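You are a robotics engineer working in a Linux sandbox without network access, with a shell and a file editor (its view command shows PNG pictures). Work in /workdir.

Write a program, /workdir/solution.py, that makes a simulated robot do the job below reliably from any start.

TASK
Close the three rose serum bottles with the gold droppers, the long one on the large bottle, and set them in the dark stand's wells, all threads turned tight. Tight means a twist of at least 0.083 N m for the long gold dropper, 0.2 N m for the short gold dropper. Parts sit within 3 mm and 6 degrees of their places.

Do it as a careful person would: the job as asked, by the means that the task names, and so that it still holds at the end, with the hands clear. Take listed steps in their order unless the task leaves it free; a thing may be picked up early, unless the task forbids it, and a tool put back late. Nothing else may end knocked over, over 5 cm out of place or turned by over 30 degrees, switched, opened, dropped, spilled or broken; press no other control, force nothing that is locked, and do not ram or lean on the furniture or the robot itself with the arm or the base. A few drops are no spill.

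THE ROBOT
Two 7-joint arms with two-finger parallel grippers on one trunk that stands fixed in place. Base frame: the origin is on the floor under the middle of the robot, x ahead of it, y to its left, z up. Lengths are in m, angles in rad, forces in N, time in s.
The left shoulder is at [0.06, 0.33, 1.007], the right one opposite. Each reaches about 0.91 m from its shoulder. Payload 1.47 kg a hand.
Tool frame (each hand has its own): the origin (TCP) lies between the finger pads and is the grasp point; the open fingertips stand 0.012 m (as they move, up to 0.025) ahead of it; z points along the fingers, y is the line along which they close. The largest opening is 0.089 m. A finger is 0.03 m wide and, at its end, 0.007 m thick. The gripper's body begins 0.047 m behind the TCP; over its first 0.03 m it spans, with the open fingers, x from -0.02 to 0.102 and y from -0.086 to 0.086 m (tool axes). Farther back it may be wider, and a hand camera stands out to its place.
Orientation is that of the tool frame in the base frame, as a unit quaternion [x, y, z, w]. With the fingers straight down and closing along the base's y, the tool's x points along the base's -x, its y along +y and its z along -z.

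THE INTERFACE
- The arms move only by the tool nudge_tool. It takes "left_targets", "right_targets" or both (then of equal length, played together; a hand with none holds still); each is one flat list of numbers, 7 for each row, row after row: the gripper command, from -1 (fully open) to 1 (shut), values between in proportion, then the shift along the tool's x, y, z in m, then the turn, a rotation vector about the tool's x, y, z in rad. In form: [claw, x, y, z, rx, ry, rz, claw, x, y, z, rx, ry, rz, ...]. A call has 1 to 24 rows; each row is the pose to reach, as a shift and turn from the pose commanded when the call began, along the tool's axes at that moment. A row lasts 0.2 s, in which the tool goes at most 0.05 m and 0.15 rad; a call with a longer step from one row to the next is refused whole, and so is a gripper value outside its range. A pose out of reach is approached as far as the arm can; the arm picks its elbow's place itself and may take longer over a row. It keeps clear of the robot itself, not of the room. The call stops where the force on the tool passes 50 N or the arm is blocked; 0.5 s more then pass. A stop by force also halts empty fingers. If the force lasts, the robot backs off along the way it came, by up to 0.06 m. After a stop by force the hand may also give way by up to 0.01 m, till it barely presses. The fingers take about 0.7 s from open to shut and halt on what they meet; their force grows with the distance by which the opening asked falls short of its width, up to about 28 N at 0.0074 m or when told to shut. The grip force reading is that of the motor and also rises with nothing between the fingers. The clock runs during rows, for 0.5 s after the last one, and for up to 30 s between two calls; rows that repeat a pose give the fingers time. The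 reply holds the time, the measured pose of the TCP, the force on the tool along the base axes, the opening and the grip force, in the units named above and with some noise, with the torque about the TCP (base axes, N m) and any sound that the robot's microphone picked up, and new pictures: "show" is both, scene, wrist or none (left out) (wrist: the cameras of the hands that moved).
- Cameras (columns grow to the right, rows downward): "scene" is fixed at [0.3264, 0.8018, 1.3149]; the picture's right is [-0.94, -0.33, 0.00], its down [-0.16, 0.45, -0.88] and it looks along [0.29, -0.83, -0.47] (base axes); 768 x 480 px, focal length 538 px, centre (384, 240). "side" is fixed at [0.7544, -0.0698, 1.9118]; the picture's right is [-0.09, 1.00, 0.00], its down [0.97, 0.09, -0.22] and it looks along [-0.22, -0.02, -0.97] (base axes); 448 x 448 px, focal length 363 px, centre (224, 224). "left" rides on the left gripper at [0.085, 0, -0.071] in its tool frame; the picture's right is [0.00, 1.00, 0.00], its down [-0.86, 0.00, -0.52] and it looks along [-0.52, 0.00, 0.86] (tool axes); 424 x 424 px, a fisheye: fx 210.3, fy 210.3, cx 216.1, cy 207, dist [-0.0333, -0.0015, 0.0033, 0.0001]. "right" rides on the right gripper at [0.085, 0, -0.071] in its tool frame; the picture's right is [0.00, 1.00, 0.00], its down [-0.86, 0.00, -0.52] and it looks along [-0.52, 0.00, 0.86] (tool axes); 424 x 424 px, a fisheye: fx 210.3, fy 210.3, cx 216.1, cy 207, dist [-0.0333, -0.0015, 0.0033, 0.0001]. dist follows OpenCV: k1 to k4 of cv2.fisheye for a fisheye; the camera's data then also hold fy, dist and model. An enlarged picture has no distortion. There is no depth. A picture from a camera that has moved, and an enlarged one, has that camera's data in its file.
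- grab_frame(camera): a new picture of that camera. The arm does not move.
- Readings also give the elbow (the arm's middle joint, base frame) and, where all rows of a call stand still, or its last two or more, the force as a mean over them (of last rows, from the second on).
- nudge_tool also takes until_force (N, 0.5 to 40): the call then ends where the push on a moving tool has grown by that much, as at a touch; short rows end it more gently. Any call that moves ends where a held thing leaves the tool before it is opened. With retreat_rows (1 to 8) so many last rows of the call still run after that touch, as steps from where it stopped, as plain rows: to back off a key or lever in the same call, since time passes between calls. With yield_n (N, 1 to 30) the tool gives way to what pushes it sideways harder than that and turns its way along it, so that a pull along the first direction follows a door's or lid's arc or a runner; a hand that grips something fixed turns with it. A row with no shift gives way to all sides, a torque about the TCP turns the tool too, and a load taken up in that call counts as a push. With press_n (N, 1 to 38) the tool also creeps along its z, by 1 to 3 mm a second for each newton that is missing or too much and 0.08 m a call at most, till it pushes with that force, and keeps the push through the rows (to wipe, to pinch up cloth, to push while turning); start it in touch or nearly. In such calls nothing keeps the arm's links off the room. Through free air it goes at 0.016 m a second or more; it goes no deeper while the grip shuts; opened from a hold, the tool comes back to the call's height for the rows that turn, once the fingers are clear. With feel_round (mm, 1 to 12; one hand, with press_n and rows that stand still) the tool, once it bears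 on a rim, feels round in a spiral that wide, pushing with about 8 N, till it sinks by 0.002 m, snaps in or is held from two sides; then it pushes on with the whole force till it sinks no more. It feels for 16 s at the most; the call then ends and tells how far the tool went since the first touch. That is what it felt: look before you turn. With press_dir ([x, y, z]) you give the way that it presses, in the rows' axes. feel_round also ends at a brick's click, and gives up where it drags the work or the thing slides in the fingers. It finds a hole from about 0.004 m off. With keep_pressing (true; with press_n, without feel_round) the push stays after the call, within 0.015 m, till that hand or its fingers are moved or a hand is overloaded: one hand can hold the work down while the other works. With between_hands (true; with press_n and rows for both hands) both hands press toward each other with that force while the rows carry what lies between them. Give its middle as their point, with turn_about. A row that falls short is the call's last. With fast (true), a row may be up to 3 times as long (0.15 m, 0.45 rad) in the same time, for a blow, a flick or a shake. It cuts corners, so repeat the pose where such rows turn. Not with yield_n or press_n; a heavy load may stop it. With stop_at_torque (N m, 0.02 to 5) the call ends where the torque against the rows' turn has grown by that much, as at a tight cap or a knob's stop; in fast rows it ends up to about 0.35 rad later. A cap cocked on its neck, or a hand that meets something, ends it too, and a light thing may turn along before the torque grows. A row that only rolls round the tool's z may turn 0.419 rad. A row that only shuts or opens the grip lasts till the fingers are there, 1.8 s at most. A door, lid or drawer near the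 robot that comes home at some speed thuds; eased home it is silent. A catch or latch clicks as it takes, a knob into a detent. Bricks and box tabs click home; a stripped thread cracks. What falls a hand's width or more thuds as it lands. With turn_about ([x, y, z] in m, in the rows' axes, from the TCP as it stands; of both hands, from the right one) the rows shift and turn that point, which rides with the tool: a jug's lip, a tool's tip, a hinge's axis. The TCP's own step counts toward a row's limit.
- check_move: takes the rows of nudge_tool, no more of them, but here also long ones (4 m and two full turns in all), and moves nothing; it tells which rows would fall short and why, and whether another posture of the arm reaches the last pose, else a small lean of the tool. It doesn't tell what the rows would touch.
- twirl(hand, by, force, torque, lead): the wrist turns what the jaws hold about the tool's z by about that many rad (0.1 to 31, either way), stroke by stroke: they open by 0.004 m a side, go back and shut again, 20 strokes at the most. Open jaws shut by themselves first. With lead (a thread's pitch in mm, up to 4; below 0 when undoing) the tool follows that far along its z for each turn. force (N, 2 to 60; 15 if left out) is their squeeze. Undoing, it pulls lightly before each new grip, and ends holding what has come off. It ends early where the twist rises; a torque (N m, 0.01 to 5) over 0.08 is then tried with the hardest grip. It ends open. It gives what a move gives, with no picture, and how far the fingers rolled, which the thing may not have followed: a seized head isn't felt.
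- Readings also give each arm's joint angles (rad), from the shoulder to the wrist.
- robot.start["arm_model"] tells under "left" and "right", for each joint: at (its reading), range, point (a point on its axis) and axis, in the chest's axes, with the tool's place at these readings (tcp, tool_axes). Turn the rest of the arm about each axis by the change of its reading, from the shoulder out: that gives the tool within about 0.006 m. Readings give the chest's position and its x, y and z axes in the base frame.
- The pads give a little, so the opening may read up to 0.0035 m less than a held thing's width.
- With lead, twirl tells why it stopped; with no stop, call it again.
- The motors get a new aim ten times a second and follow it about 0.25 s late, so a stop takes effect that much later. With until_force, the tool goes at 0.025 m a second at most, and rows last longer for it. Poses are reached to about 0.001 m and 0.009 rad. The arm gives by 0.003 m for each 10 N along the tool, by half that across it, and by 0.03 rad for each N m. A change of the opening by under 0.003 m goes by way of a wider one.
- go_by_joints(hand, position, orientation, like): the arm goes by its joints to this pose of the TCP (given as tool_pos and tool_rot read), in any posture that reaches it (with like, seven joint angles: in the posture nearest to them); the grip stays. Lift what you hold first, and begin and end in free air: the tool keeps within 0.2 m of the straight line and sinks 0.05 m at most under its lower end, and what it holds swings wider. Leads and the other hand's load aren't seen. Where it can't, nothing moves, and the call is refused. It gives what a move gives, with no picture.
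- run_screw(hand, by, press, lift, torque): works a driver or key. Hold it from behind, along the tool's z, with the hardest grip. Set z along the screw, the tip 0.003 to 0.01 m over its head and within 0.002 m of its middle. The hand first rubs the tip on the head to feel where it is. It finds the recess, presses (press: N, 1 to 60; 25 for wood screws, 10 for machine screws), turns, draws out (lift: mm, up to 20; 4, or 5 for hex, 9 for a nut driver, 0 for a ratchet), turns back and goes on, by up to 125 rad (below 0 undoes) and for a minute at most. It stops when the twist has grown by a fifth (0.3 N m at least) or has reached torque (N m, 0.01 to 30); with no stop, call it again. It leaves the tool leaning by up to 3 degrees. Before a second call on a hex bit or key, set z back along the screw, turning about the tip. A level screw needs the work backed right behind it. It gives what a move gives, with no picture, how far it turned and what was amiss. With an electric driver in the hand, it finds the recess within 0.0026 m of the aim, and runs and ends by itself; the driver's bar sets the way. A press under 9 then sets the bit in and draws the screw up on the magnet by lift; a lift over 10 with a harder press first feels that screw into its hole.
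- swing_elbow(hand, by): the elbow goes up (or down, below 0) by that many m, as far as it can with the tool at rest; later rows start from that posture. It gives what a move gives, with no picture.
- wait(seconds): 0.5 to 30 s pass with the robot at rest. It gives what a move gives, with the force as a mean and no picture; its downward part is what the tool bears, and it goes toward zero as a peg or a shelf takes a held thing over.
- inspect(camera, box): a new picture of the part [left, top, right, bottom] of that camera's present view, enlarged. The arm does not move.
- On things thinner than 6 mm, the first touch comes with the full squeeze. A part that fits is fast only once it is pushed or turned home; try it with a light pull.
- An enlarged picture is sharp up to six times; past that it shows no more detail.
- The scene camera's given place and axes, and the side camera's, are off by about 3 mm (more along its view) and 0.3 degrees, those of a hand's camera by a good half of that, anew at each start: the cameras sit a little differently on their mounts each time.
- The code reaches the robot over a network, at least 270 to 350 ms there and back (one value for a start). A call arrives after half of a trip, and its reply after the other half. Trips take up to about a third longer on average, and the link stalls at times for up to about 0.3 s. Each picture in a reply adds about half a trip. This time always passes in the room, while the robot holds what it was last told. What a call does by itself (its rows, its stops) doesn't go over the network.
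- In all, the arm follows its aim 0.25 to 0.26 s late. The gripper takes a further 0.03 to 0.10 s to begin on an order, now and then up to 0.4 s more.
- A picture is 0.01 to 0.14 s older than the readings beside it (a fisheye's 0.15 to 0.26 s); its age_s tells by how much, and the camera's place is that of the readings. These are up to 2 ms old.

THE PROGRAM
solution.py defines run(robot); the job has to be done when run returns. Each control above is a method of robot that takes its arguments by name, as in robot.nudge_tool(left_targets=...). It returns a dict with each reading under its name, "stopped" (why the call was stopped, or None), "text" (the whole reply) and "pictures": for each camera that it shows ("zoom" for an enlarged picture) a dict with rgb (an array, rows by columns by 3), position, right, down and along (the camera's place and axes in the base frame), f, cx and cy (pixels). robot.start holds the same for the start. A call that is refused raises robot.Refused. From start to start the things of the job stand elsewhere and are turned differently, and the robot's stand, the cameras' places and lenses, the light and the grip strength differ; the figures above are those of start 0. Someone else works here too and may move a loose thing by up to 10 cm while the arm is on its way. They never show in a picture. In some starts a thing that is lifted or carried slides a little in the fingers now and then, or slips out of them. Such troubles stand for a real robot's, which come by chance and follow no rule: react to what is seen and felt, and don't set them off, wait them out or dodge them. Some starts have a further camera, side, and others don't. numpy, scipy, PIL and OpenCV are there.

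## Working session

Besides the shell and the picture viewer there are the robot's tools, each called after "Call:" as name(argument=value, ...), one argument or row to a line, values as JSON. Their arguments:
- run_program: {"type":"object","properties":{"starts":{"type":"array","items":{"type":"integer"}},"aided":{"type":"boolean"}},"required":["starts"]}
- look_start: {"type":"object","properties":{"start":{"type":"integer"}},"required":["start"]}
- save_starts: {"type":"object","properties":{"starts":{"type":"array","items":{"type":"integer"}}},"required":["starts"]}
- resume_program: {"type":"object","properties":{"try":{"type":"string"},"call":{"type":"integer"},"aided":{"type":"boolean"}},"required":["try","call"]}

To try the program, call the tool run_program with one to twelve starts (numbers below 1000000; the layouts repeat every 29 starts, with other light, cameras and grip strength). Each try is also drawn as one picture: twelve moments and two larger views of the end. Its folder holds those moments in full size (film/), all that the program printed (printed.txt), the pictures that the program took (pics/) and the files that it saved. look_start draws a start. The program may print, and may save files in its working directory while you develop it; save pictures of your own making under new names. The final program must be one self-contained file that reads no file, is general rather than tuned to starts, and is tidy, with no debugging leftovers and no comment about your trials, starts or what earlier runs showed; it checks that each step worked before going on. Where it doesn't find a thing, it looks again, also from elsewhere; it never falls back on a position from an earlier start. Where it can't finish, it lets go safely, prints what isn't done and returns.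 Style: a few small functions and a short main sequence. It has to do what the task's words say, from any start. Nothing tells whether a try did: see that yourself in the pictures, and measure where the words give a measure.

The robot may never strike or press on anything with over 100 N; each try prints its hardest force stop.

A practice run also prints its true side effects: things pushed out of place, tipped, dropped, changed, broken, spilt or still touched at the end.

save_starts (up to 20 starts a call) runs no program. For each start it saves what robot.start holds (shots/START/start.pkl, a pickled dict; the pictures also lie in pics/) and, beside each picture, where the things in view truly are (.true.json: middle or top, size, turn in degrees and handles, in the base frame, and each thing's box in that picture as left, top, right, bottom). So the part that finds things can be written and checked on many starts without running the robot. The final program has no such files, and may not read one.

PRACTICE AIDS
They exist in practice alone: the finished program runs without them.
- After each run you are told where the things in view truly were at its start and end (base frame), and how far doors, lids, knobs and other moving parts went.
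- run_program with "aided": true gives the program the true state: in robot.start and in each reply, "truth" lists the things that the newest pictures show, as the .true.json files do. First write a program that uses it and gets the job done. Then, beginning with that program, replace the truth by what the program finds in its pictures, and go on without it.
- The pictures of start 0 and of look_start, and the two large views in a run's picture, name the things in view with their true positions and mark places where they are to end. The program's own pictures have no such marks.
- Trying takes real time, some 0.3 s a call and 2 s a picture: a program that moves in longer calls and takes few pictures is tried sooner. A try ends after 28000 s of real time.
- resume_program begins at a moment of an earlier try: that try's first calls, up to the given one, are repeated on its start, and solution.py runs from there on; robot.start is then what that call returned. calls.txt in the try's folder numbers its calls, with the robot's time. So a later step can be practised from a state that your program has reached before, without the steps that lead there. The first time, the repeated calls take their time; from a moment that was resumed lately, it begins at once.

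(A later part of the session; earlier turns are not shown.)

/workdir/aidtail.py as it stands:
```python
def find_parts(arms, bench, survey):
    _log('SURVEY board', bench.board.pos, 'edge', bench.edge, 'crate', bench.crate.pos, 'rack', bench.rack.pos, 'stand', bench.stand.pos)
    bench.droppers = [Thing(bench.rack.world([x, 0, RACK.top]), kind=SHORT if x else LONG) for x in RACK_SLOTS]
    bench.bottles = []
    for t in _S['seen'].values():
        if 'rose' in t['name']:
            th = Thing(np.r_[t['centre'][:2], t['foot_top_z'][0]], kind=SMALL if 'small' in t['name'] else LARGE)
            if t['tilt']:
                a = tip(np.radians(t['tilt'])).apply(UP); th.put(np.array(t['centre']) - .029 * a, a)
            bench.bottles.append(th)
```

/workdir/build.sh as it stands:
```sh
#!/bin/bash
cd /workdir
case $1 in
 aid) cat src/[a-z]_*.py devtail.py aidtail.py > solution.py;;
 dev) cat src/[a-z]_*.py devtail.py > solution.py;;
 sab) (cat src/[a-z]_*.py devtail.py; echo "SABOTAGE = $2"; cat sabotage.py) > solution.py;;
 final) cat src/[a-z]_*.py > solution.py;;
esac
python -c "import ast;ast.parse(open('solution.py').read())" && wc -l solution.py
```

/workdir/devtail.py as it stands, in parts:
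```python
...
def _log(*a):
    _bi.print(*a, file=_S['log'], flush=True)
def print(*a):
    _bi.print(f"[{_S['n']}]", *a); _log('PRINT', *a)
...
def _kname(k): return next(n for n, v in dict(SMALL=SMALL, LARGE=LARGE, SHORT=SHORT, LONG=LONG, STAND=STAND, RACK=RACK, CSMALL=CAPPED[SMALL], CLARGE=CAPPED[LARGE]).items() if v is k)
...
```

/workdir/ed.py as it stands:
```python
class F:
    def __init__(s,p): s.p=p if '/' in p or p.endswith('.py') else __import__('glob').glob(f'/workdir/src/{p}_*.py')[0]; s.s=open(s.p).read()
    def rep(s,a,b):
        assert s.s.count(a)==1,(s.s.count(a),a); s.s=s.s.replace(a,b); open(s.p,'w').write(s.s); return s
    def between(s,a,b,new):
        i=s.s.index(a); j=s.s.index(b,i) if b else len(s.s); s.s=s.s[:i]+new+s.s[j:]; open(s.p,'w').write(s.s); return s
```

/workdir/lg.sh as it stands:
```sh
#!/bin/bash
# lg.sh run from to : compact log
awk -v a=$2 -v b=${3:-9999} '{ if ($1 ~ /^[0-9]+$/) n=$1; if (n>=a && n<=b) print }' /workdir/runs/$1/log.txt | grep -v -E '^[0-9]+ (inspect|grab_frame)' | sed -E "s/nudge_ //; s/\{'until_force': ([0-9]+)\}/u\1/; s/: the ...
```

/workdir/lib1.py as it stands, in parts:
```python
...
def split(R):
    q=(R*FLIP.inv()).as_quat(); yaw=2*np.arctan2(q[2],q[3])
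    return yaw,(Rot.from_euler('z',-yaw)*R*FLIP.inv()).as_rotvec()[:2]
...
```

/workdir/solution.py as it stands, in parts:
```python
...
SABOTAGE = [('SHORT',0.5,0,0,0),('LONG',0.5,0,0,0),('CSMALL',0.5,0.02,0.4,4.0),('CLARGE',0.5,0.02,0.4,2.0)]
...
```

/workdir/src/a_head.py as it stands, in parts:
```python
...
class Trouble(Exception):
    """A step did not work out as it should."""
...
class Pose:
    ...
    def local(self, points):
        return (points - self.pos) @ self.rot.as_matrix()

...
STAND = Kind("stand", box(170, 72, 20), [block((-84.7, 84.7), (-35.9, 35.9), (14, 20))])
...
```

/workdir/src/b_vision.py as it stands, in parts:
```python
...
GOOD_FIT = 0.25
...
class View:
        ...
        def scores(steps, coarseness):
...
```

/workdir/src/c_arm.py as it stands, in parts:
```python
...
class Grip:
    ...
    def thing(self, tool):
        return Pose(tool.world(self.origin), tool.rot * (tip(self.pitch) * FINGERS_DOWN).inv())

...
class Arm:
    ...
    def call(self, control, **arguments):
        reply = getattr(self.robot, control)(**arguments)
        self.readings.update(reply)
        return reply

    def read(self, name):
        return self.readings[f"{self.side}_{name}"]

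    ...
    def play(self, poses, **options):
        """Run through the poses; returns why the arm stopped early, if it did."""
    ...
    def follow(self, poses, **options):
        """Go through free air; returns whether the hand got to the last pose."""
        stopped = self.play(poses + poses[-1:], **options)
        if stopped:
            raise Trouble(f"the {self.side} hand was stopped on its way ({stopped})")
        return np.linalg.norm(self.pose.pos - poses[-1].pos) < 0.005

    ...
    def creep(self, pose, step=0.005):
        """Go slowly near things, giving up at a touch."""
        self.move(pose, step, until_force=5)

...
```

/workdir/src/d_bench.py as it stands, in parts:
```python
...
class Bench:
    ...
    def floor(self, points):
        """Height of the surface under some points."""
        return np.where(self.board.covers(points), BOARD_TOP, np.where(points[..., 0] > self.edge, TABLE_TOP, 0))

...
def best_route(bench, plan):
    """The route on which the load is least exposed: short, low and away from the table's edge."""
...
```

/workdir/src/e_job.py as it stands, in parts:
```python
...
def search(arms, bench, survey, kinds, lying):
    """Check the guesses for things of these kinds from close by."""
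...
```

```bash
cd /workdir; python - <<'EOF'
from ed import F
F('e').rep('''    return found if scores.min() > GOOD_FIT else None
''','''    sunken = found.pos[2] < bench.floor(found.pos) - (0.012 if found.kind is STAND else 0.006)
    return found if scores.min() > GOOD_FIT and not sunken else None
''').rep('''    for _ in range(6):
        try:''','''    for _ in range(ATTEMPTS):
        try:''').rep('''# ---------------------------------------------------------------- the job

''','''# ---------------------------------------------------------------- the job

ATTEMPTS = 8                          # each begins with a new look at everything


''')
EOF
cat > sabotage.py <<'EOF'

# ---- practice only: let things fall on purpose
ATTEMPTS = 12
_carry0 = carry
_SAB = dict(n=0)
def carry(bench, plan):
    key = _kname(plan.thing.kind)
    todo = [s for s in SABOTAGE if s[0] == key]
    if todo and plan.thing.tilt < .3 and not _SAB.get('busy'):
        s = todo[0]; SABOTAGE.remove(s); arm = plan.arm
        way = best_route(bench, plan); arm.creep(way[0])
        share = np.random.RandomState(int(1e6 * abs(plan.thing.pos[1]))).uniform(s[1], s[2])
        k = 1 + int(share * (len(way) - 1))
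        if k > 6: arm.follow(way[1:k - 5]); way = way[k - 6:]; k = 6
        base = arm.pose; poses = (way + [way[-1]] * 4)[1:k + 4]
        rows = [[1.0 if i < k else 0.2, *base.local(p.pos), *(base.rot.inv() * p.rot).as_rotvec()] for i, p in enumerate(poses)]
        _log('SABOTAGE', s, round(share, 2))
        arm.call('nudge_tool', **{arm.side + '_targets': np.ravel(rows).tolist()})
        arm.opening = 0.04; arm.play([arm.pose] * 3)
        raise Trouble('dropped on purpose')
    return _carry0(bench, plan)
_pd = plan_put_down
EOF
./build.sh sab "[('SMALL',0.2,0.8),('CSMALL',0.2,0.7),('CSMALL',0.6,1.0),('CSMALL',0.7,1.0),('CLARGE',0.3,1.0),('CLARGE',0.7,1.0)]"
```

```text
1406 solution.py
```

Call:
run_program(
  starts=[2,5,13,17],
  aided=true,
)

```text
start 2: the program ran to its end; ended at 2016 s after 784 calls; force stops 0; side effects: none; picture: runs/017_start2/film.png
truly, at the start (base frame, m): dark wooden stand middle [0.662, -0.075, 0.773], turned -179.0 degrees; large rose serum bottle middle [0.753, 0.175, 0.819], turned -80.0 degrees; small rose serum bottle middle [0.686, 0.18, 0.792], turned 12.0 degrees; small rose serum bottle middle [0.608, 0.07, 0.792], turned -29.0 degrees; long gold dropper middle [0.71, -0.235, 0.831], turned -90.0 degrees; short gold dropper middle [0.71, -0.187, 0.857], turned -90.0 degrees; short gold dropper middle [0.709, -0.283, 0.857], turned -90.0 degrees; dropper teat middle [0.709, -0.281, 0.896], slid to -0.0 (shut 0.0, open 0.002); dropper teat middle [0.71, -0.233, 0.898], slid to -0.0 (shut 0.0, open 0.002); dropper teat middle [0.71, -0.185, 0.896], slid to -0.0 (shut 0.0, open 0.002); pipette holder middle [0.71, -0.235, 0.815], turned -90.0 degrees
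truly, at the end (base frame, m): dark wooden stand middle [0.662, -0.075, 0.773], turned -179.0 degrees; large rose serum bottle middle [0.707, -0.073, 0.826], turned -66.0 degrees; small rose serum bottle middle [0.604, -0.077, 0.799], turned -7.0 degrees; small rose serum bottle middle [0.651, -0.075, 0.799], turned -108.0 degrees; long gold dropper middle [0.707, -0.073, 0.833], turned 92.0 degrees; short gold dropper middle [0.604, -0.077, 0.804], turned 123.0 degrees; short gold dropper middle [0.651, -0.075, 0.804], turned -18.0 degrees
truly, parts that move: dropper teat slides from 0 (shut) to 2 (open) mm: -0 at the start, -0 to -0 on the way, -0 at the end; kitchen scale tare button slides from 0 (shut) to 2 (open) mm: -0 at the start, -0 to -0 on the way, -0 at the end
[76] Trouble: dropped on purpose
[305] Trouble: dropped on purpose
[470] Trouble: dropped on purpose
[533] Trouble: dropped on purpose
[628] Trouble: dropped on purpose
[723] Trouble: dropped on purpose

start 5: the program ran to its end; ended at 1685 s after 650 calls; force stops 0; side effects: none; picture: runs/017_start5/film.png
truly, at the start (base frame, m): dark wooden stand middle [0.628, -0.08, 0.773], turned 98.0 degrees; large rose serum bottle middle [0.593, 0.143, 0.819], turned -56.0 degrees; small rose serum bottle middle [0.54, -0.096, 0.792], turned -68.0 degrees; small rose serum bottle middle [0.676, 0.235, 0.784], turned -17.0 degrees; long gold dropper middle [0.634, -0.286, 0.831], turned -91.0 degrees; short gold dropper middle [0.635, -0.238, 0.857], turned -91.0 degrees; short gold dropper middle [0.633, -0.334, 0.857], turned -91.0 degrees; dropper teat middle [0.634, -0.284, 0.898], slid to -0.0 (shut 0.0, open 0.002); dropper teat middle [0.635, -0.236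, 0.896], slid to -0.0 (shut 0.0, open 0.002); dropper teat middle [0.634, -0.332, 0.896], slid to -0.0 (shut 0.0, open 0.002); pipette holder middle [0.634, -0.286, 0.815], turned -91.0 degrees; cream work board middle [0.602, -0.085, 0.759], turned -91.0 degrees
truly, at the end (base frame, m): dark wooden stand middle [0.628, -0.08, 0.773], turned 99.0 degrees; large rose serum bottle middle [0.635, -0.124, 0.826], turned -103.0 degrees; small rose serum bottle middle [0.626, -0.068, 0.799], turned -71.0 degrees; small rose serum bottle middle [0.62, -0.023, 0.799], turned -48.0 degrees; long gold dropper middle [0.635, -0.124, 0.833], turned 104.0 degrees; short gold dropper middle [0.62, -0.023, 0.804], turned 75.0 degrees; short gold dropper middle [0.626, -0.068, 0.804], turned 179.0 degrees
truly, parts that move: dropper teat slides from 0 (shut) to 2 (open) mm: -0 at the start, -0 to 2.2 on the way, -0 at the end; kitchen scale tare button slides from 0 (shut) to 2 (open) mm: -0 at the start, -0 to -0 on the way, -0 at the end; stir knob turns from 0 (shut) to 180 (open) degrees: 0 at the start, 0 to 0 on the way, 0 at the end; heat knob turns from 0 (shut) to 180 (open) degrees: 0 at the start, 0 to 0 on the way, 0 at the end
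[76] Trouble: dropped on purpose
[400] Trouble: dropped on purpose
[466] Trouble: dropped on purpose
[528] Trouble: dropped on purpose
[590] Trouble: dropped on purpose

start 13: the program ran to its end; ended at 3252 s after 1183 calls; force stops 0; side effects: none; picture: runs/017_start13/film.png
truly, at the start (base frame, m): dark wooden stand middle [0.542, 0.097, 0.773], turned 94.0 degrees; large rose serum bottle middle [0.487, 0.359, 0.819], turned 168.0 degrees; small rose serum bottle middle [0.668, 0.252, 0.792], turned -79.0 degrees; small rose serum bottle middle [0.576, 0.283, 0.792], turned -96.0 degrees; long gold dropper middle [0.592, -0.096, 0.831], turned -93.0 degrees; short gold dropper middle [0.594, -0.048, 0.857], turned -93.0 degrees; short gold dropper middle [0.589, -0.144, 0.857], turned -93.0 degrees; dropper teat middle [0.589, -0.146, 0.896], slid to -0.0 (shut 0.0, open 0.002); dropper teat middle [0.589, -0.142, 0.896], slid to -0.0 (shut 0.0, open 0.002); dropper teat middle [0.592, -0.098, 0.898], slid to -0.0 (shut 0.0, open 0.002); dropper teat middle [0.592, -0.094, 0.898], slid to -0.0 (shut 0.0, open 0.002); dropper teat middle [0.594, -0.05, 0.896], slid to -0.0 (shut 0.0, open 0.002); dropper teat middle [0.595, -0.046, 0.896], slid to -0.0 (shut 0.0, open 0.002); pipette holder middle [0.592, -0.096, 0.815], turned -93.0 degrees; cream work board middle [0.568, 0.106, 0.759], turned -93.0 degrees; kitchen scale tare button middle [0.729, -0.055, 0.774], slid to -0.0 (shut 0.0, open 0.002)
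truly, at the end (base frame, m): dark wooden stand middle [0.542, 0.097, 0.773], turned 94.0 degrees; large rose serum bottle middle [0.687, 0.091, 0.776], turned 177.0 degrees; small rose serum bottle middle [0.538, 0.154, 0.799], turned -106.0 degrees; small rose serum bottle middle [0.541, 0.11, 0.799], turned -42.0 degrees; long gold dropper middle [0.688, 0.098, 0.776], turned -8.0 degrees; short gold dropper middle [0.538, 0.154, 0.804], turned 78.0 degrees; short gold dropper middle [0.541, 0.11, 0.804], turned 72.0 degrees; dropper teat middle [0.765, 0.536, 0.885], slid to -0.0 (shut 0.0, open 0.002)
truly, parts that move: dropper teat slides from 0 (shut) to 2 (open) mm: -0 at the start, -0 to -0 on the way, -0 at the end; kitchen scale tare button slides from 0 (shut) to 2 (open) mm: -0 at the start, -0 to -0 on the way, -0 at the end; stir knob turns from 0 (shut) to 180 (open) degrees: 0 at the start, 0 to 0 on the way, 0 at the end; UV box lid turns from 0 (shut) to 100 (open) degrees: -0 at the start, -0 to -0 on the way, -0 at the end; heat knob turns from 0 (shut) to 180 (open) degrees: 0 at the start, 0 to 0 on the way, 0 at the end
[73] Trouble: dropped on purpose
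[202] Trouble: the small bottle did not come to rest
[544] Trouble: dropped on purpose
[608] Trouble: dropped on purpose
[674] Trouble: dropped on purpose
[801] Trouble: dropped on purpose
[866] Trouble: some of the work is left
[929] Trouble: some of the work is left
[992] Trouble: some of the work is left
[1055] Trouble: some of the work is left
[1119] Trouble: some of the work is left
[1182] Trouble: some of the work is left
[1182] Not done: a large bottle is not in its well

start 17: the program ran to its end; ended at 3513 s after 1350 calls; force stops 0; side effects: none; picture: runs/017_start17/film.png
truly, at the start (base frame, m): dark wooden stand middle [0.516, 0.193, 0.773], turned -95.0 degrees; large rose serum bottle middle [0.519, -0.005, 0.819], turned 69.0 degrees; small rose serum bottle middle [0.539, 0.064, 0.792], turned 178.0 degrees; small rose serum bottle middle [0.624, 0.265, 0.792], turned 78.0 degrees; long gold dropper middle [0.595, -0.192, 0.831], turned -92.0 degrees; short gold dropper middle [0.597, -0.145, 0.857], turned -92.0 degrees; short gold dropper middle [0.593, -0.24, 0.857], turned -92.0 degrees; dropper teat middle [0.597, -0.143, 0.896], slid to -0.0 (shut 0.0, open 0.002); dropper teat middle [0.597, -0.146, 0.896], slid to -0.0 (shut 0.0, open 0.002); dropper teat middle [0.595, -0.19, 0.898], slid to -0.0 (shut 0.0, open 0.002); dropper teat middle [0.595, -0.194, 0.898], slid to -0.0 (shut 0.0, open 0.002); dropper teat middle [0.593, -0.238, 0.896], slid to -0.0 (shut 0.0, open 0.002); dropper teat middle [0.593, -0.242, 0.896], slid to -0.0 (shut 0.0, open 0.002); pipette holder middle [0.595, -0.192, 0.815], turned -92.0 degrees; cream work board middle [0.568, 0.009, 0.759], turned -92.0 degrees; dropper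 teat middle [0.7, 0.276, 0.766], slid to -0.0 (shut 0.0, open 0.002)
truly, at the end (base frame, m): dark wooden stand middle [0.516, 0.193, 0.773], turned -95.0 degrees; large rose serum bottle middle [0.521, 0.239, 0.826], turned 82.0 degrees; small rose serum bottle middle [0.516, 0.181, 0.799], turned 145.0 degrees; small rose serum bottle middle [0.511, 0.136, 0.799], turned 179.0 degrees; long gold dropper middle [0.521, 0.239, 0.833], turned 75.0 degrees; short gold dropper middle [0.516, 0.181, 0.804], turned 99.0 degrees; short gold dropper middle [0.511, 0.136, 0.804], turned -160.0 degrees; dropper teat middle [0.521, 0.241, 0.9], slid to -0.0 (shut 0.0, open 0.002); dropper teat middle [0.52, 0.237, 0.9], slid to -0.0 (shut 0.0, open 0.002); dropper teat middle [0.515, 0.183, 0.843], slid to -0.0 (shut 0.0, open 0.002); dropper teat middle [0.516, 0.179, 0.843], slid to -0.0 (shut 0.0, open 0.002)
truly, parts that move: dropper teat slides from 0 (shut) to 2 (open) mm: -0 at the start, -0 to 2.2 on the way, -0 at the end; kitchen scale tare button slides from 0 (shut) to 2 (open) mm: -0 at the start, -0 to -0 on the way, -0 at the end; stir knob turns from 0 (shut) to 180 (open) degrees: 0 at the start, 0 to 0 on the way, 0 at the end; heat knob turns from 0 (shut) to 180 (open) degrees: 0 at the start, 0 to 0 on the way, 0 at the end; UV box lid turns from 0 (shut) to 100 (open) degrees: -0 at the start, -0 to -0 on the way, -0 at the end
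[77] Trouble: dropped on purpose
[337] Trouble: the left hand could not reach its place
[386] Trouble: the left hand could not reach its place
[437] Trouble: the left hand could not reach its place
[568] Trouble: dropped on purpose
[634] Trouble: dropped on purpose
[702] Trouble: dropped on purpose
[868] Trouble: dropped on purpose
[1054] Trouble: the small bottle is not where it was
[1190] Trouble: dropped on purpose
```

```bash
cd /workdir; W=200 ./lg.sh 017_start17 300 342 | grep -v FIT
```

```text
300 t=795.9 r 21  p [0.3583,-0.5207,1.0792] F [1.1,0.0,0.4] w 0.0378 q [-0.4,-0.4,-0.1,2.1,-0.1,1.4,0.1] ez 1.2942 
301 t=797.2 l 1  p [0.4904,0.0007,0.8083] F [-0.6,-0.1,-0.4] w 0.0637 q [0.4,0.5,0.6,2.3,-2.2,1.3,-0.5] ez 1.2377 
302 t=799.2 l 6  p [0.4325,0.0008,0.8095] F [0.2,-0.7,0.2] w 0.0637 q [0.4,0.5,0.6,2.4,-2.0,1.4,-0.4] ez 1.2451 
303 t=801.6 l 8  p [0.4345,0.0018,0.9535] F [0.2,0.0,0.4] w 0.0637 q [0.3,-0.0,0.7,2.5,-1.8,1.0,-0.7] ez 1.3021 
304 t=803.4 l 5  p [0.4502,0.0001,1.0407] F [0.5,-0.6,0.5] w 0.0637 q [0.3,-0.3,0.6,2.5,-2.0,0.8,-0.7] ez 1.2971 
305 t=806.8 go_by_ l 0  p [0.3603,0.5201,1.0802] F [-0.4,0.0,-0.3] w 0.0637 q [-0.5,-0.4,-0.0,2.1,-0.0,1.4,0.0] ez 1.2957 
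>> transfer small bottle@[0.5388 0.0645 0.7635] ->[ 0.4812 -0.1991  0.763 ] cpu 82
306 t=814.5 r 24  p [0.5216,0.0127,0.9674] F [-0.2,0.5,-0.7] w 0.0378 q [0.2,0.4,0.6,1.6,-0.2,1.2,1.5] ez 1.2553 
307 t=816.1 r 4  p [0.5379,0.0645,0.9562] F [0.3,-0.1,-0.8] w 0.0378 q [0.3,0.6,0.5,1.3,-0.3,1.3,1.6] ez 1.2252 
309 t=820.5 r 15  p [0.54,0.0649,0.9548] F [0.0,0.2,0.1] w 0.0378 q [0.2,0.7,0.8,1.3,-0.5,1.3,0.2] ez 1.2127 
311 t=823.5 r 2  p [0.5388,0.0644,0.9548] F [-0.1,-0.8,-0.6] w 0.03 q [0.2,0.7,0.8,1.3,-0.5,1.3,0.2] ez 1.2163 
312 t=829.1 r 24 u5 p [0.5389,0.0652,0.8536] F [-0.2,0.5,-0.3] w 0.03 q [0.1,0.8,0.8,1.5,-0.6,1.1,0.2] ez 1.1903 
313 t=831.4 r 7 u5 p [0.5387,0.0646,0.8336] F [0.5,0.1,-0.2] w 0.03 q [0.1,0.8,0.7,1.5,-0.6,1.1,0.2] ez 1.183 
314 t=832.6 r 1  p [0.5387,0.0647,0.8336] F [0.1,-0.5,-0.1] w 0.0155 q [0.1,0.8,0.7,1.5,-0.6,1.1,0.2] ez 1.183 
>> carry ->[ 0.4814 -0.1991  0.8318] pitch 0 cpu 84
315 t=837.4 r 5 u5 p [0.5384,0.0644,0.8491] F [-0.7,-0.2,0.3] w 0.0155 q [0.1,0.8,0.8,1.5,-0.6,1.1,0.2] ez 1.1929 
316 t=840.6 r 12  p [0.5432,-0.1004,0.9023] F [0.2,0.4,-0.1] w 0.0155 q [-0.3,0.4,0.8,1.9,-0.3,1.0,0.4] ez 1.2674 
318 t=845.8 r 11  p [0.4816,-0.198,0.8498] F [1.1,0.9,0.3] w 0.0155 q [-0.4,0.1,0.8,2.3,-0.1,0.7,0.4] ez 1.2936 
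>> set_down ->[ 0.4814 -0.1991  0.8332] pitch 0 cpu 89
320 t=847.7 r 2 u3 p [0.4816,-0.1976,0.8458] F [1.2,0.8,-0.2] w 0.0155 q [-0.4,0.1,0.7,2.3,-0.1,0.7,0.4] ez 1.2937 
321 t=848.9 r 2 u5 p [0.481,-0.1984,0.8461] F [-0.1,0.0,0.0] w 0.0155 q [-0.4,0.1,0.7,2.3,-0.1,0.7,0.4] ez 1.2955 
322 t=850.2 r 2 u5 p [0.482,-0.199,0.8467] F [0.0,-0.3,-0.7] w 0.0155 q [-0.4,0.1,0.7,2.3,-0.1,0.7,0.4] ez 1.2932 
323 t=851.4 r 2 u5 p [0.4805,-0.1994,0.8468] F [0.9,0.4,-0.2] w 0.0155 q [-0.4,0.1,0.7,2.3,-0.1,0.7,0.4] ez 1.2921 
325 t=853.5 r 3 u3 p [0.4811,-0.1992,0.8363] F [-0.4,-0.6,-0.8] w 0.0155 q [-0.4,0.1,0.7,2.3,-0.1,0.7,0.4] ez 1.2923 
326 t=854.7 r 2 u5 p [0.481,-0.1991,0.8374] F [-0.3,-0.2,-0.7] w 0.0155 q [-0.4,0.1,0.7,2.3,-0.1,0.7,0.4] ez 1.2927 
327 t=856.6 r 16 u3 p [0.4812,-0.1994,0.8336] F [-0.1,0.2,-0.4] w 0.0155 q [-0.4,0.1,0.7,2.3,-0.2,0.7,0.4] ez 1.2901 ["stopped in row 6 (right hand)
328 t=857.9 r 1  p [0.4812,-0.1994,0.8336] F [0.1,0.4,-0.2] w 0.0297 q [-0.4,0.1,0.7,2.3,-0.2,0.7,0.4] ez 1.2901 
329 t=860.1 r 7  p [0.4817,-0.1986,0.9556] F [0.1,-0.3,0.0] w 0.0297 q [-0.4,-0.1,0.7,2.2,0.1,1.1,0.2] ez 1.3037 
330 t=862.1 r 6  p [0.4808,-0.1998,0.9545] F [0.0,0.5,0.4] w 0.0297 q [-0.5,-0.1,0.7,2.2,0.1,1.1,0.7] ez 1.3021 
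332 t=866.4 r 15  p [0.4809,-0.1993,0.955] F [0.3,1.0,0.4] w 0.0297 q [-0.3,-0.1,0.6,2.2,0.1,1.1,-0.8] ez 1.3031 
>> close_bottle small bottle@[ 0.481  -0.1996  0.7651] cpu 90
>> hold small bottle@[ 0.481  -0.1996  0.7651] cpu 90
334 t=871.5 r 16  p [0.3594,-0.5202,1.0804] F [1.0,0.0,0.6] w 0.0297 q [-0.9,-0.4,0.2,2.1,0.1,1.4,-0.1] ez 1.2932 
335 t=874.8 go_by_ l 0  p [0.4497,-0.0008,1.0395] F [-0.6,0.0,0.8] w 0.0637 q [0.3,-0.3,0.7,2.5,-1.9,0.8,-0.7] ez 1.2963 
336 t=878.0 l 13  p [0.4146,-0.1911,0.9571] F [-0.2,-0.4,-0.4] w 0.0464 q [0.7,0.6,0.8,1.9,-1.9,1.6,-0.8] ez 1.2233 
337 t=879.0 l 2  p [0.4148,-0.1908,0.9574] F [0.6,-0.2,-0.2] w 0.0464 q [0.7,0.6,0.8,1.9,-1.9,1.6,-0.8] ez 1.2233 
!! hold the left hand could not reach its place
!! close_bottle the left hand could not reach its place
PRINT Trouble: the left hand could not reach its place
>> let_go cpu 90
338 t=882.4 l 13  p [0.4505,0.0004,1.0415] F [0.1,-0.2,0.2] w 0.0464 q [0.3,-0.3,0.6,2.5,-2.0,0.8,-0.7] ez 1.301 
339 t=885.6 go_by_ l 0  p [0.3594,0.52,1.0798] F [0.4,-0.3,-0.5] w 0.0464 q [-0.5,-0.4,-0.0,2.1,-0.0,1.4,0.0] ez 1.2983 
>> look_round cpu 90
340 t=888.7 l 10  p [0.6004,0.3989,1.0497] F [-0.4,0.6,0.1] w 0.089 q [-0.3,0.2,0.2,1.5,-0.0,1.4,0.0] ez 1.2789 
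342 t=891.2 l 6  p [0.6014,0.2396,1.0514] F [0.6,1.1,0.8] w 0.089 q [-0.1,0.3,0.3,1.5,-0.1,1.4,0.0] ez 1.2783 
```

```bash
cd /workdir; W=200 ./lg.sh 017_start13 176 204; for s in 2 5 13 17; do echo == $s; grep -E "SABOT|FOUND.*tilt [1-9]|PRINT|missing \['" runs/017_start$s/log.txt | sed -E 's/BENCH.*missing/missing/; s/ cpu [0-9]+//' | grep -v "on purpose" | cut -c1-110 | uniq | head -24; done
```

```text
176 t=489.7 r 18  p [0.4849,-0.0348,0.8129] F [-0.2,-0.1,-0.3] w 0.0251 q [1.0,0.6,0.0,1.9,-1.1,1.3,2.5] ez 1.2093 
>> set_down ->[ 0.4835 -0.0352  0.7948] pitch 65 cpu 112
   FIT SMALL [ 0.501  -0.0524  0.7743] moved [ 0.   0.  -6.8] tilt 0.3 sc [0.25] err [  5.   -6.3 -10.7] true [0.496,-0.046,0.814] tilt 1 yaw -71.0 d177_097
178 t=491.5 r 1 u3 p [0.4845,-0.0345,0.8141] F [0.3,0.1,0.1] w 0.0251 q [1.0,0.6,0.0,1.9,-1.1,1.3,2.5] ez 1.2093 
179 t=492.7 r 2 u5 p [0.484,-0.0355,0.8149] F [0.1,0.7,0.4] w 0.0251 q [1.0,0.6,0.0,1.9,-1.1,1.3,2.5] ez 1.2112 
   FIT SMALL [ 0.5    -0.053   0.7763] moved [0. 0. 0.] tilt 0.2 sc [0.25] err [  5.1  -5.9 -10.7] true [0.495,-0.047,0.816] tilt 1 yaw -71.0 d180_098
181 t=494.8 r 3 u3 p [0.4837,-0.0374,0.8061] F [0.7,0.4,-0.4] w 0.0251 q [1.0,0.7,0.0,1.9,-1.1,1.3,2.5] ez 1.2096 
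182 t=496.1 r 2 u5 p [0.4833,-0.0344,0.8054] F [0.5,-0.7,-0.4] w 0.0251 q [1.0,0.7,0.0,1.9,-1.1,1.3,2.5] ez 1.2023 
183 t=497.4 r 2 u5 p [0.4843,-0.0357,0.8054] F [0.0,1.1,-0.1] w 0.0251 q [1.0,0.7,0.0,1.9,-1.1,1.3,2.5] ez 1.2043 
184 t=498.6 r 2 u5 p [0.4834,-0.0346,0.8052] F [-0.1,0.1,0.1] w 0.0251 q [1.0,0.7,0.0,1.9,-1.1,1.3,2.5] ez 1.2077 
185 t=502.6 r 15 u3 p [0.4838,-0.034,0.791] F [-0.2,1.4,0.3] w 0.0251 q [1.0,0.7,0.0,1.9,-1.1,1.3,2.6] ez 1.2019 
!! set_down the small bottle did not come to rest
>> carry ->[0.6246 0.0775 0.8016] pitch 65 cpu 113
186 t=509.3 r 8 u5 p [0.483,-0.0348,0.817] F [0.9,0.7,-0.2] w 0.0251 q [1.0,0.6,0.0,1.9,-1.1,1.3,2.5] ez 1.212 
187 t=511.8 r 8  p [0.5292,0.0538,0.8421] F [0.5,0.5,0.1] w 0.0251 q [1.0,0.8,0.0,1.5,-1.1,1.4,2.3] ez 1.171 
   FIT SMALL [0.5463 0.0375 0.8035] moved [0. 0. 0.] tilt 0.3 sc [0.25] err [  5.5  -5.5 -10.5] true [0.541,0.043,0.843] tilt 1 yaw -66.0 d188_099
189 t=516.8 r 9  p [0.626,0.0772,0.8184] F [0.2,-0.1,0.3] w 0.0251 q [1.0,1.2,-0.0,0.9,-1.1,1.5,2.1] ez 1.0605 
>> set_down ->[0.6246 0.0775 0.8015] pitch 65 cpu 119
   FIT SMALL [0.6424 0.0599 0.7797] moved [ 0.   0.  -0.2] tilt 0.3 sc [0.27] err [  5.3  -6.1 -10.3] true [0.637,0.066,0.819] tilt 1 yaw -70.0 d190_100
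191 t=518.7 r 2 u3 p [0.625,0.0777,0.8126] F [-0.7,-0.3,0.4] w 0.0251 q [1.0,1.2,-0.0,0.9,-1.1,1.5,2.1] ez 1.058 
192 t=519.9 r 2 u5 p [0.6251,0.0776,0.8153] F [-0.1,0.0,-1.2] w 0.0251 q [1.0,1.2,-0.0,0.9,-1.1,1.5,2.1] ez 1.0605 
193 t=521.2 r 2 u5 p [0.6251,0.0776,0.8152] F [-0.2,0.1,0.7] w 0.0251 q [1.0,1.2,-0.0,0.9,-1.1,1.5,2.1] ez 1.0582 
194 t=522.5 r 2 u5 p [0.6231,0.0774,0.8149] F [-0.4,0.2,-0.2] w 0.0251 q [1.0,1.2,-0.0,0.9,-1.1,1.5,2.1] ez 1.0599 
   FIT SMALL [0.6394 0.0602 0.7761] moved [ 0.  0. -0.] tilt 0.2 sc [0.27] err [  4.4  -5.9 -10.9] true [0.635,0.066,0.816] tilt 1 yaw -70.0 d195_101
196 t=524.6 r 3 u3 p [0.6238,0.0762,0.8059] F [-0.3,-0.3,-0.6] w 0.0251 q [1.0,1.2,-0.0,0.9,-1.1,1.5,2.1] ez 1.0549 
197 t=525.8 r 2 u5 p [0.6239,0.0778,0.8055] F [0.0,-0.1,-0.5] w 0.0251 q [1.0,1.2,-0.0,0.9,-1.1,1.5,2.1] ez 1.0522 
198 t=527.0 r 2 u5 p [0.6252,0.0778,0.8045] F [0.3,-0.4,0.3] w 0.0251 q [1.0,1.2,-0.0,0.9,-1.1,1.5,2.1] ez 1.0503 
199 t=528.3 r 2 u5 p [0.6233,0.0772,0.8064] F [-0.1,-0.4,-0.5] w 0.0251 q [1.0,1.2,-0.0,0.9,-1.1,1.5,2.1] ez 1.0554 
200 t=531.4 r 16 u3 p [0.6243,0.0771,0.7977] F [0.2,-0.6,1.1] w 0.0251 q [1.0,1.3,-0.0,0.9,-1.1,1.4,2.1] ez 1.0487 ["stopped in row 11 (right hand)
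201 t=532.7 r 1  p [0.6245,0.0767,0.7979] F [0.5,0.3,1.7] w 0.0388 q [1.0,1.3,-0.0,0.9,-1.1,1.5,2.1] ez 1.0501 
202 t=535.3 r 9  p [0.6227,0.0765,0.9543] F [0.6,0.4,0.3] w 0.0388 q [1.0,1.0,-0.1,0.9,-1.1,1.5,1.9] ez 1.1244 
!! transfer the small bottle did not come to rest
!! stand_up the small bottle did not come to rest
PRINT Trouble: the small bottle did not come to rest
>> let_go cpu 120
203 t=541.0 r 24  p [0.4385,-0.3426,1.0429] F [0.9,-0.1,-0.5] w 0.0388 q [0.5,-0.4,-0.2,2.2,-0.4,1.4,0.8] ez 1.2991 
204 t=544.6 r 14  p [0.3615,-0.5194,1.0799] F [0.5,-0.3,0.8] w 0.0388 q [0.3,-0.6,-0.6,2.1,-0.3,1.5,0.3] ez 1.2764 
== 2
SABOTAGE ('SMALL', 0.2, 0.8) 0.44
SABOTAGE ('CSMALL', 0.2, 0.7) 0.32
SABOTAGE ('CSMALL', 0.6, 1.0) 0.8
SABOTAGE ('CSMALL', 0.7, 1.0) 0.96
SABOTAGE ('CLARGE', 0.3, 1.0) 0.78
   FOUND CLARGE [0.5839 0.1218 0.7849] tilt 88 True
SABOTAGE ('CLARGE', 0.7, 1.0) 0.92
== 5
SABOTAGE ('SMALL', 0.2, 0.8) 0.64
SABOTAGE ('CSMALL', 0.2, 0.7) 0.57
SABOTAGE ('CSMALL', 0.6, 1.0) 0.7
SABOTAGE ('CSMALL', 0.7, 1.0) 0.86
SABOTAGE ('CLARGE', 0.3, 1.0) 0.92
== 13
SABOTAGE ('SMALL', 0.2, 0.8) 0.35
   FOUND SMALL [0.5349 0.1631 0.7767] tilt 62 False
PRINT Trouble: the small bottle did not come to rest
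SABOTAGE ('CSMALL', 0.2, 0.7) 0.34
SABOTAGE ('CSMALL', 0.6, 1.0) 0.72
   FOUND CSMALL [0.55   0.0608 0.7754] tilt 62 True
SABOTAGE ('CSMALL', 0.7, 1.0) 0.78
   FOUND CSMALL [0.5513 0.061  0.7763] tilt 64 True
SABOTAGE ('CLARGE', 0.3, 1.0) 0.82
   FOUND CLARGE [0.6812 0.0355 0.7782] tilt 91 True
PRINT Trouble: some of the work is left
   FOUND CLARGE [0.6811 0.0353 0.7781] tilt 91 True
PRINT Trouble: some of the work is left
   FOUND CLARGE [0.6812 0.0353 0.7779] tilt 91 True
PRINT Trouble: some of the work is left
   FOUND CLARGE [0.6809 0.0355 0.7772] tilt 90 True
PRINT Trouble: some of the work is left
   FOUND CLARGE [0.6813 0.0352 0.779 ] tilt 92 True
PRINT Trouble: some of the work is left
   FOUND CLARGE [0.6811 0.0354 0.7778] tilt 91 True
PRINT Trouble: some of the work is left
PRINT Not done: a large bottle is not in its well
== 17
SABOTAGE ('SMALL', 0.2, 0.8) 0.79
PRINT Trouble: the left hand could not reach its place
SABOTAGE ('CSMALL', 0.2, 0.7) 0.27
SABOTAGE ('CSMALL', 0.6, 1.0) 0.79
SABOTAGE ('CSMALL', 0.7, 1.0) 0.93
   missing ['short dropper']
SABOTAGE ('CLARGE', 0.3, 1.0) 0.81
   FOUND CSMALL [0.5052 0.1977 0.7829] tilt 80 False
   FOUND CSMALL [0.5062 0.1954 0.7891] tilt 90 False
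PRINT Trouble: the small bottle is not where it was
   FOUND CSMALL [0.5024 0.1874 0.7719] tilt 54 False
SABOTAGE ('CLARGE', 0.7, 1.0) 0.94
```

```bash
cd /workdir; cat > t.py <<'EOF'
import re,glob,numpy as np
rows=[]
for f in sorted(glob.glob('runs/01[1-7]_start*/log.txt')):
    L=open(f).read().split('\n')
    for i,l in enumerate(L):
        if l.startswith('>> hold'):
            p=[float(x) for x in re.search(r'@\[([^]]*)\]',l).group(1).split()]
            seg=[]
            for m in L[i+1:i+25]:
                if m.startswith('>>'): break
                seg.append(m)
            j=[k for k,m in enumerate(seg) if 'go_by_ l' in m]
            if not j: continue
            m=seg[j[-1]+1]
            t=[float(x) for x in re.search(r' p \[([^]]*)\]',m).group(1).split(',')]
            rows.append((p[1],p[0],l.split()[2],f[5:-8],t,re.search(r'q (\[[^]]*\])',m).group(1),any(m.startswith('!!') for m in seg)))
rows.sort()
print(len(rows))
for r in rows[:26]: print('%.3f %.3f'%r[:2],*r[2:])
print([r[3] for r in rows if r[-1]])
EOF
python t.py; grep -n "^33[67] " runs/017_start17/calls.txt | cut -c1-200; grep -E "^33[67] " runs/017_start17/log.txt | cut -c1-400; grep -n -i "reach" runs/017_start17/calls.txt | head -3 | cut -c1-300
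```

```text
94
-0.200 0.481 small 017_start17 [0.4142, -0.2011, 0.9556] [0.7, 0.7, 0.7, 1.8, -1.9, 1.6, -0.9] False
-0.200 0.481 small 017_start17 [0.4174, -0.191, 0.9579] [0.7, 0.6, 0.8, 1.9, -1.9, 1.6, -0.8] True
-0.200 0.481 small 017_start17 [0.416, -0.1879, 0.9607] [0.7, 0.6, 0.7, 1.9, -1.9, 1.5, -0.8] True
-0.200 0.481 small 017_start17 [0.4146, -0.1911, 0.9571] [0.7, 0.6, 0.8, 1.9, -1.9, 1.6, -0.8] True
-0.199 0.481 small 011_start46 [0.4162, -0.1784, 0.9553] [0.5, 0.4, 0.8, 2.1, -2.1, 1.3, -0.7] False
-0.195 0.585 large 011_start43 [0.5217, -0.1958, 0.9554] [0.6, 0.7, 0.7, 1.7, -1.9, 1.3, -1.0] False
-0.175 0.474 small 012_start32 [0.4086, -0.1731, 0.9545] [0.7, 0.6, 0.8, 2.0, -1.9, 1.6, -0.8] False
-0.173 0.604 large 017_start2 [0.5418, -0.1729, 0.9533] [0.5, 0.7, 0.7, 1.7, -1.9, 1.2, -1.0] False
-0.172 0.582 small 011_start41 [0.518, -0.1729, 0.9547] [0.6, 0.7, 0.7, 1.8, -2.0, 1.4, -0.9] False
-0.163 0.576 small 011_start8 [0.5108, -0.163, 0.9552] [0.5, 0.6, 0.7, 1.8, -2.0, 1.4, -0.9] False
-0.163 0.577 small 012_start8 [0.5093, -0.1621, 0.9541] [0.6, 0.6, 0.7, 1.8, -2.0, 1.4, -0.9] False
-0.151 0.476 small 011_start42 [0.4103, -0.1512, 0.9562] [0.6, 0.5, 0.8, 2.0, -1.9, 1.6, -0.8] False
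-0.151 0.475 small 017_start13 [0.4067, -0.1506, 0.9565] [0.6, 0.5, 0.8, 2.0, -1.9, 1.6, -0.8] False
-0.133 0.477 small 011_start49 [0.41, -0.1325, 0.9568] [0.6, 0.5, 0.8, 2.1, -1.8, 1.5, -0.8] False
-0.132 0.588 large 011_start9 [0.526, -0.1315, 0.955] [0.4, 0.5, 0.7, 1.9, -1.9, 1.2, -0.9] False
-0.123 0.555 large 016_start1 [0.4927, -0.1234, 0.9553] [0.4, 0.4, 0.7, 2.0, -1.8, 1.2, -0.9] False
-0.118 0.610 large 011_start47 [0.5468, -0.1176, 0.9552] [0.4, 0.5, 0.7, 1.9, -1.9, 1.2, -0.9] False
-0.115 0.577 small 011_start43 [0.5114, -0.1164, 0.956] [0.4, 0.5, 0.7, 2.0, -2.0, 1.4, -0.8] False
-0.097 0.541 small 017_start5 [0.4732, -0.0963, 0.9554] [0.4, 0.4, 0.8, 2.2, -1.9, 1.4, -0.7] False
-0.089 0.484 small 011_start46 [0.4171, -0.0888, 0.9564] [0.5, 0.3, 0.8, 2.3, -1.8, 1.4, -0.7] False
-0.088 0.484 small 017_start17 [0.4174, -0.0873, 0.9553] [0.5, 0.3, 0.8, 2.3, -1.8, 1.4, -0.7] False
-0.086 0.482 large 012_start32 [0.42, -0.0858, 0.9537] [0.4, 0.2, 0.8, 2.2, -1.7, 1.2, -0.8] False
-0.083 0.596 large 016_start12 [0.531, -0.0832, 0.9564] [0.3, 0.4, 0.7, 2.1, -1.9, 1.1, -0.9] False
-0.081 0.537 large 011_start45 [0.4748, -0.0816, 0.9544] [0.4, 0.3, 0.8, 2.2, -1.8, 1.2, -0.8] False
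-0.081 0.537 large 012_start45 [0.4745, -0.0811, 0.9547] [0.4, 0.3, 0.8, 2.2, -1.8, 1.2, -0.8] False
-0.078 0.503 large 012_start23 [0.4381, -0.0756, 0.9538] [0.4, 0.2, 0.8, 2.2, -1.7, 1.2, -0.8] False
['017_start17', '017_start17', '017_start17']
336:336 878.0 s nudge_tool
337:337 879.0 s nudge_tool
336 t=878.0 nudge_ l 13  p [0.4146, -0.1911, 0.9571] F [-0.2, -0.4, -0.4] T [0.01, 0.03, 0.02] w 0.0464 q [0.7, 0.6, 0.8, 1.9, -1.9, 1.6, -0.8] ez 1.2233 
337 t=879.0 nudge_ l 2  p [0.4148, -0.1908, 0.9574] F [0.6, -0.2, -0.2] T [-0.02, -0.03, 0.01] w 0.0464 q [0.7, 0.6, 0.8, 1.9, -1.9, 1.6, -0.8] ez 1.2233 
```

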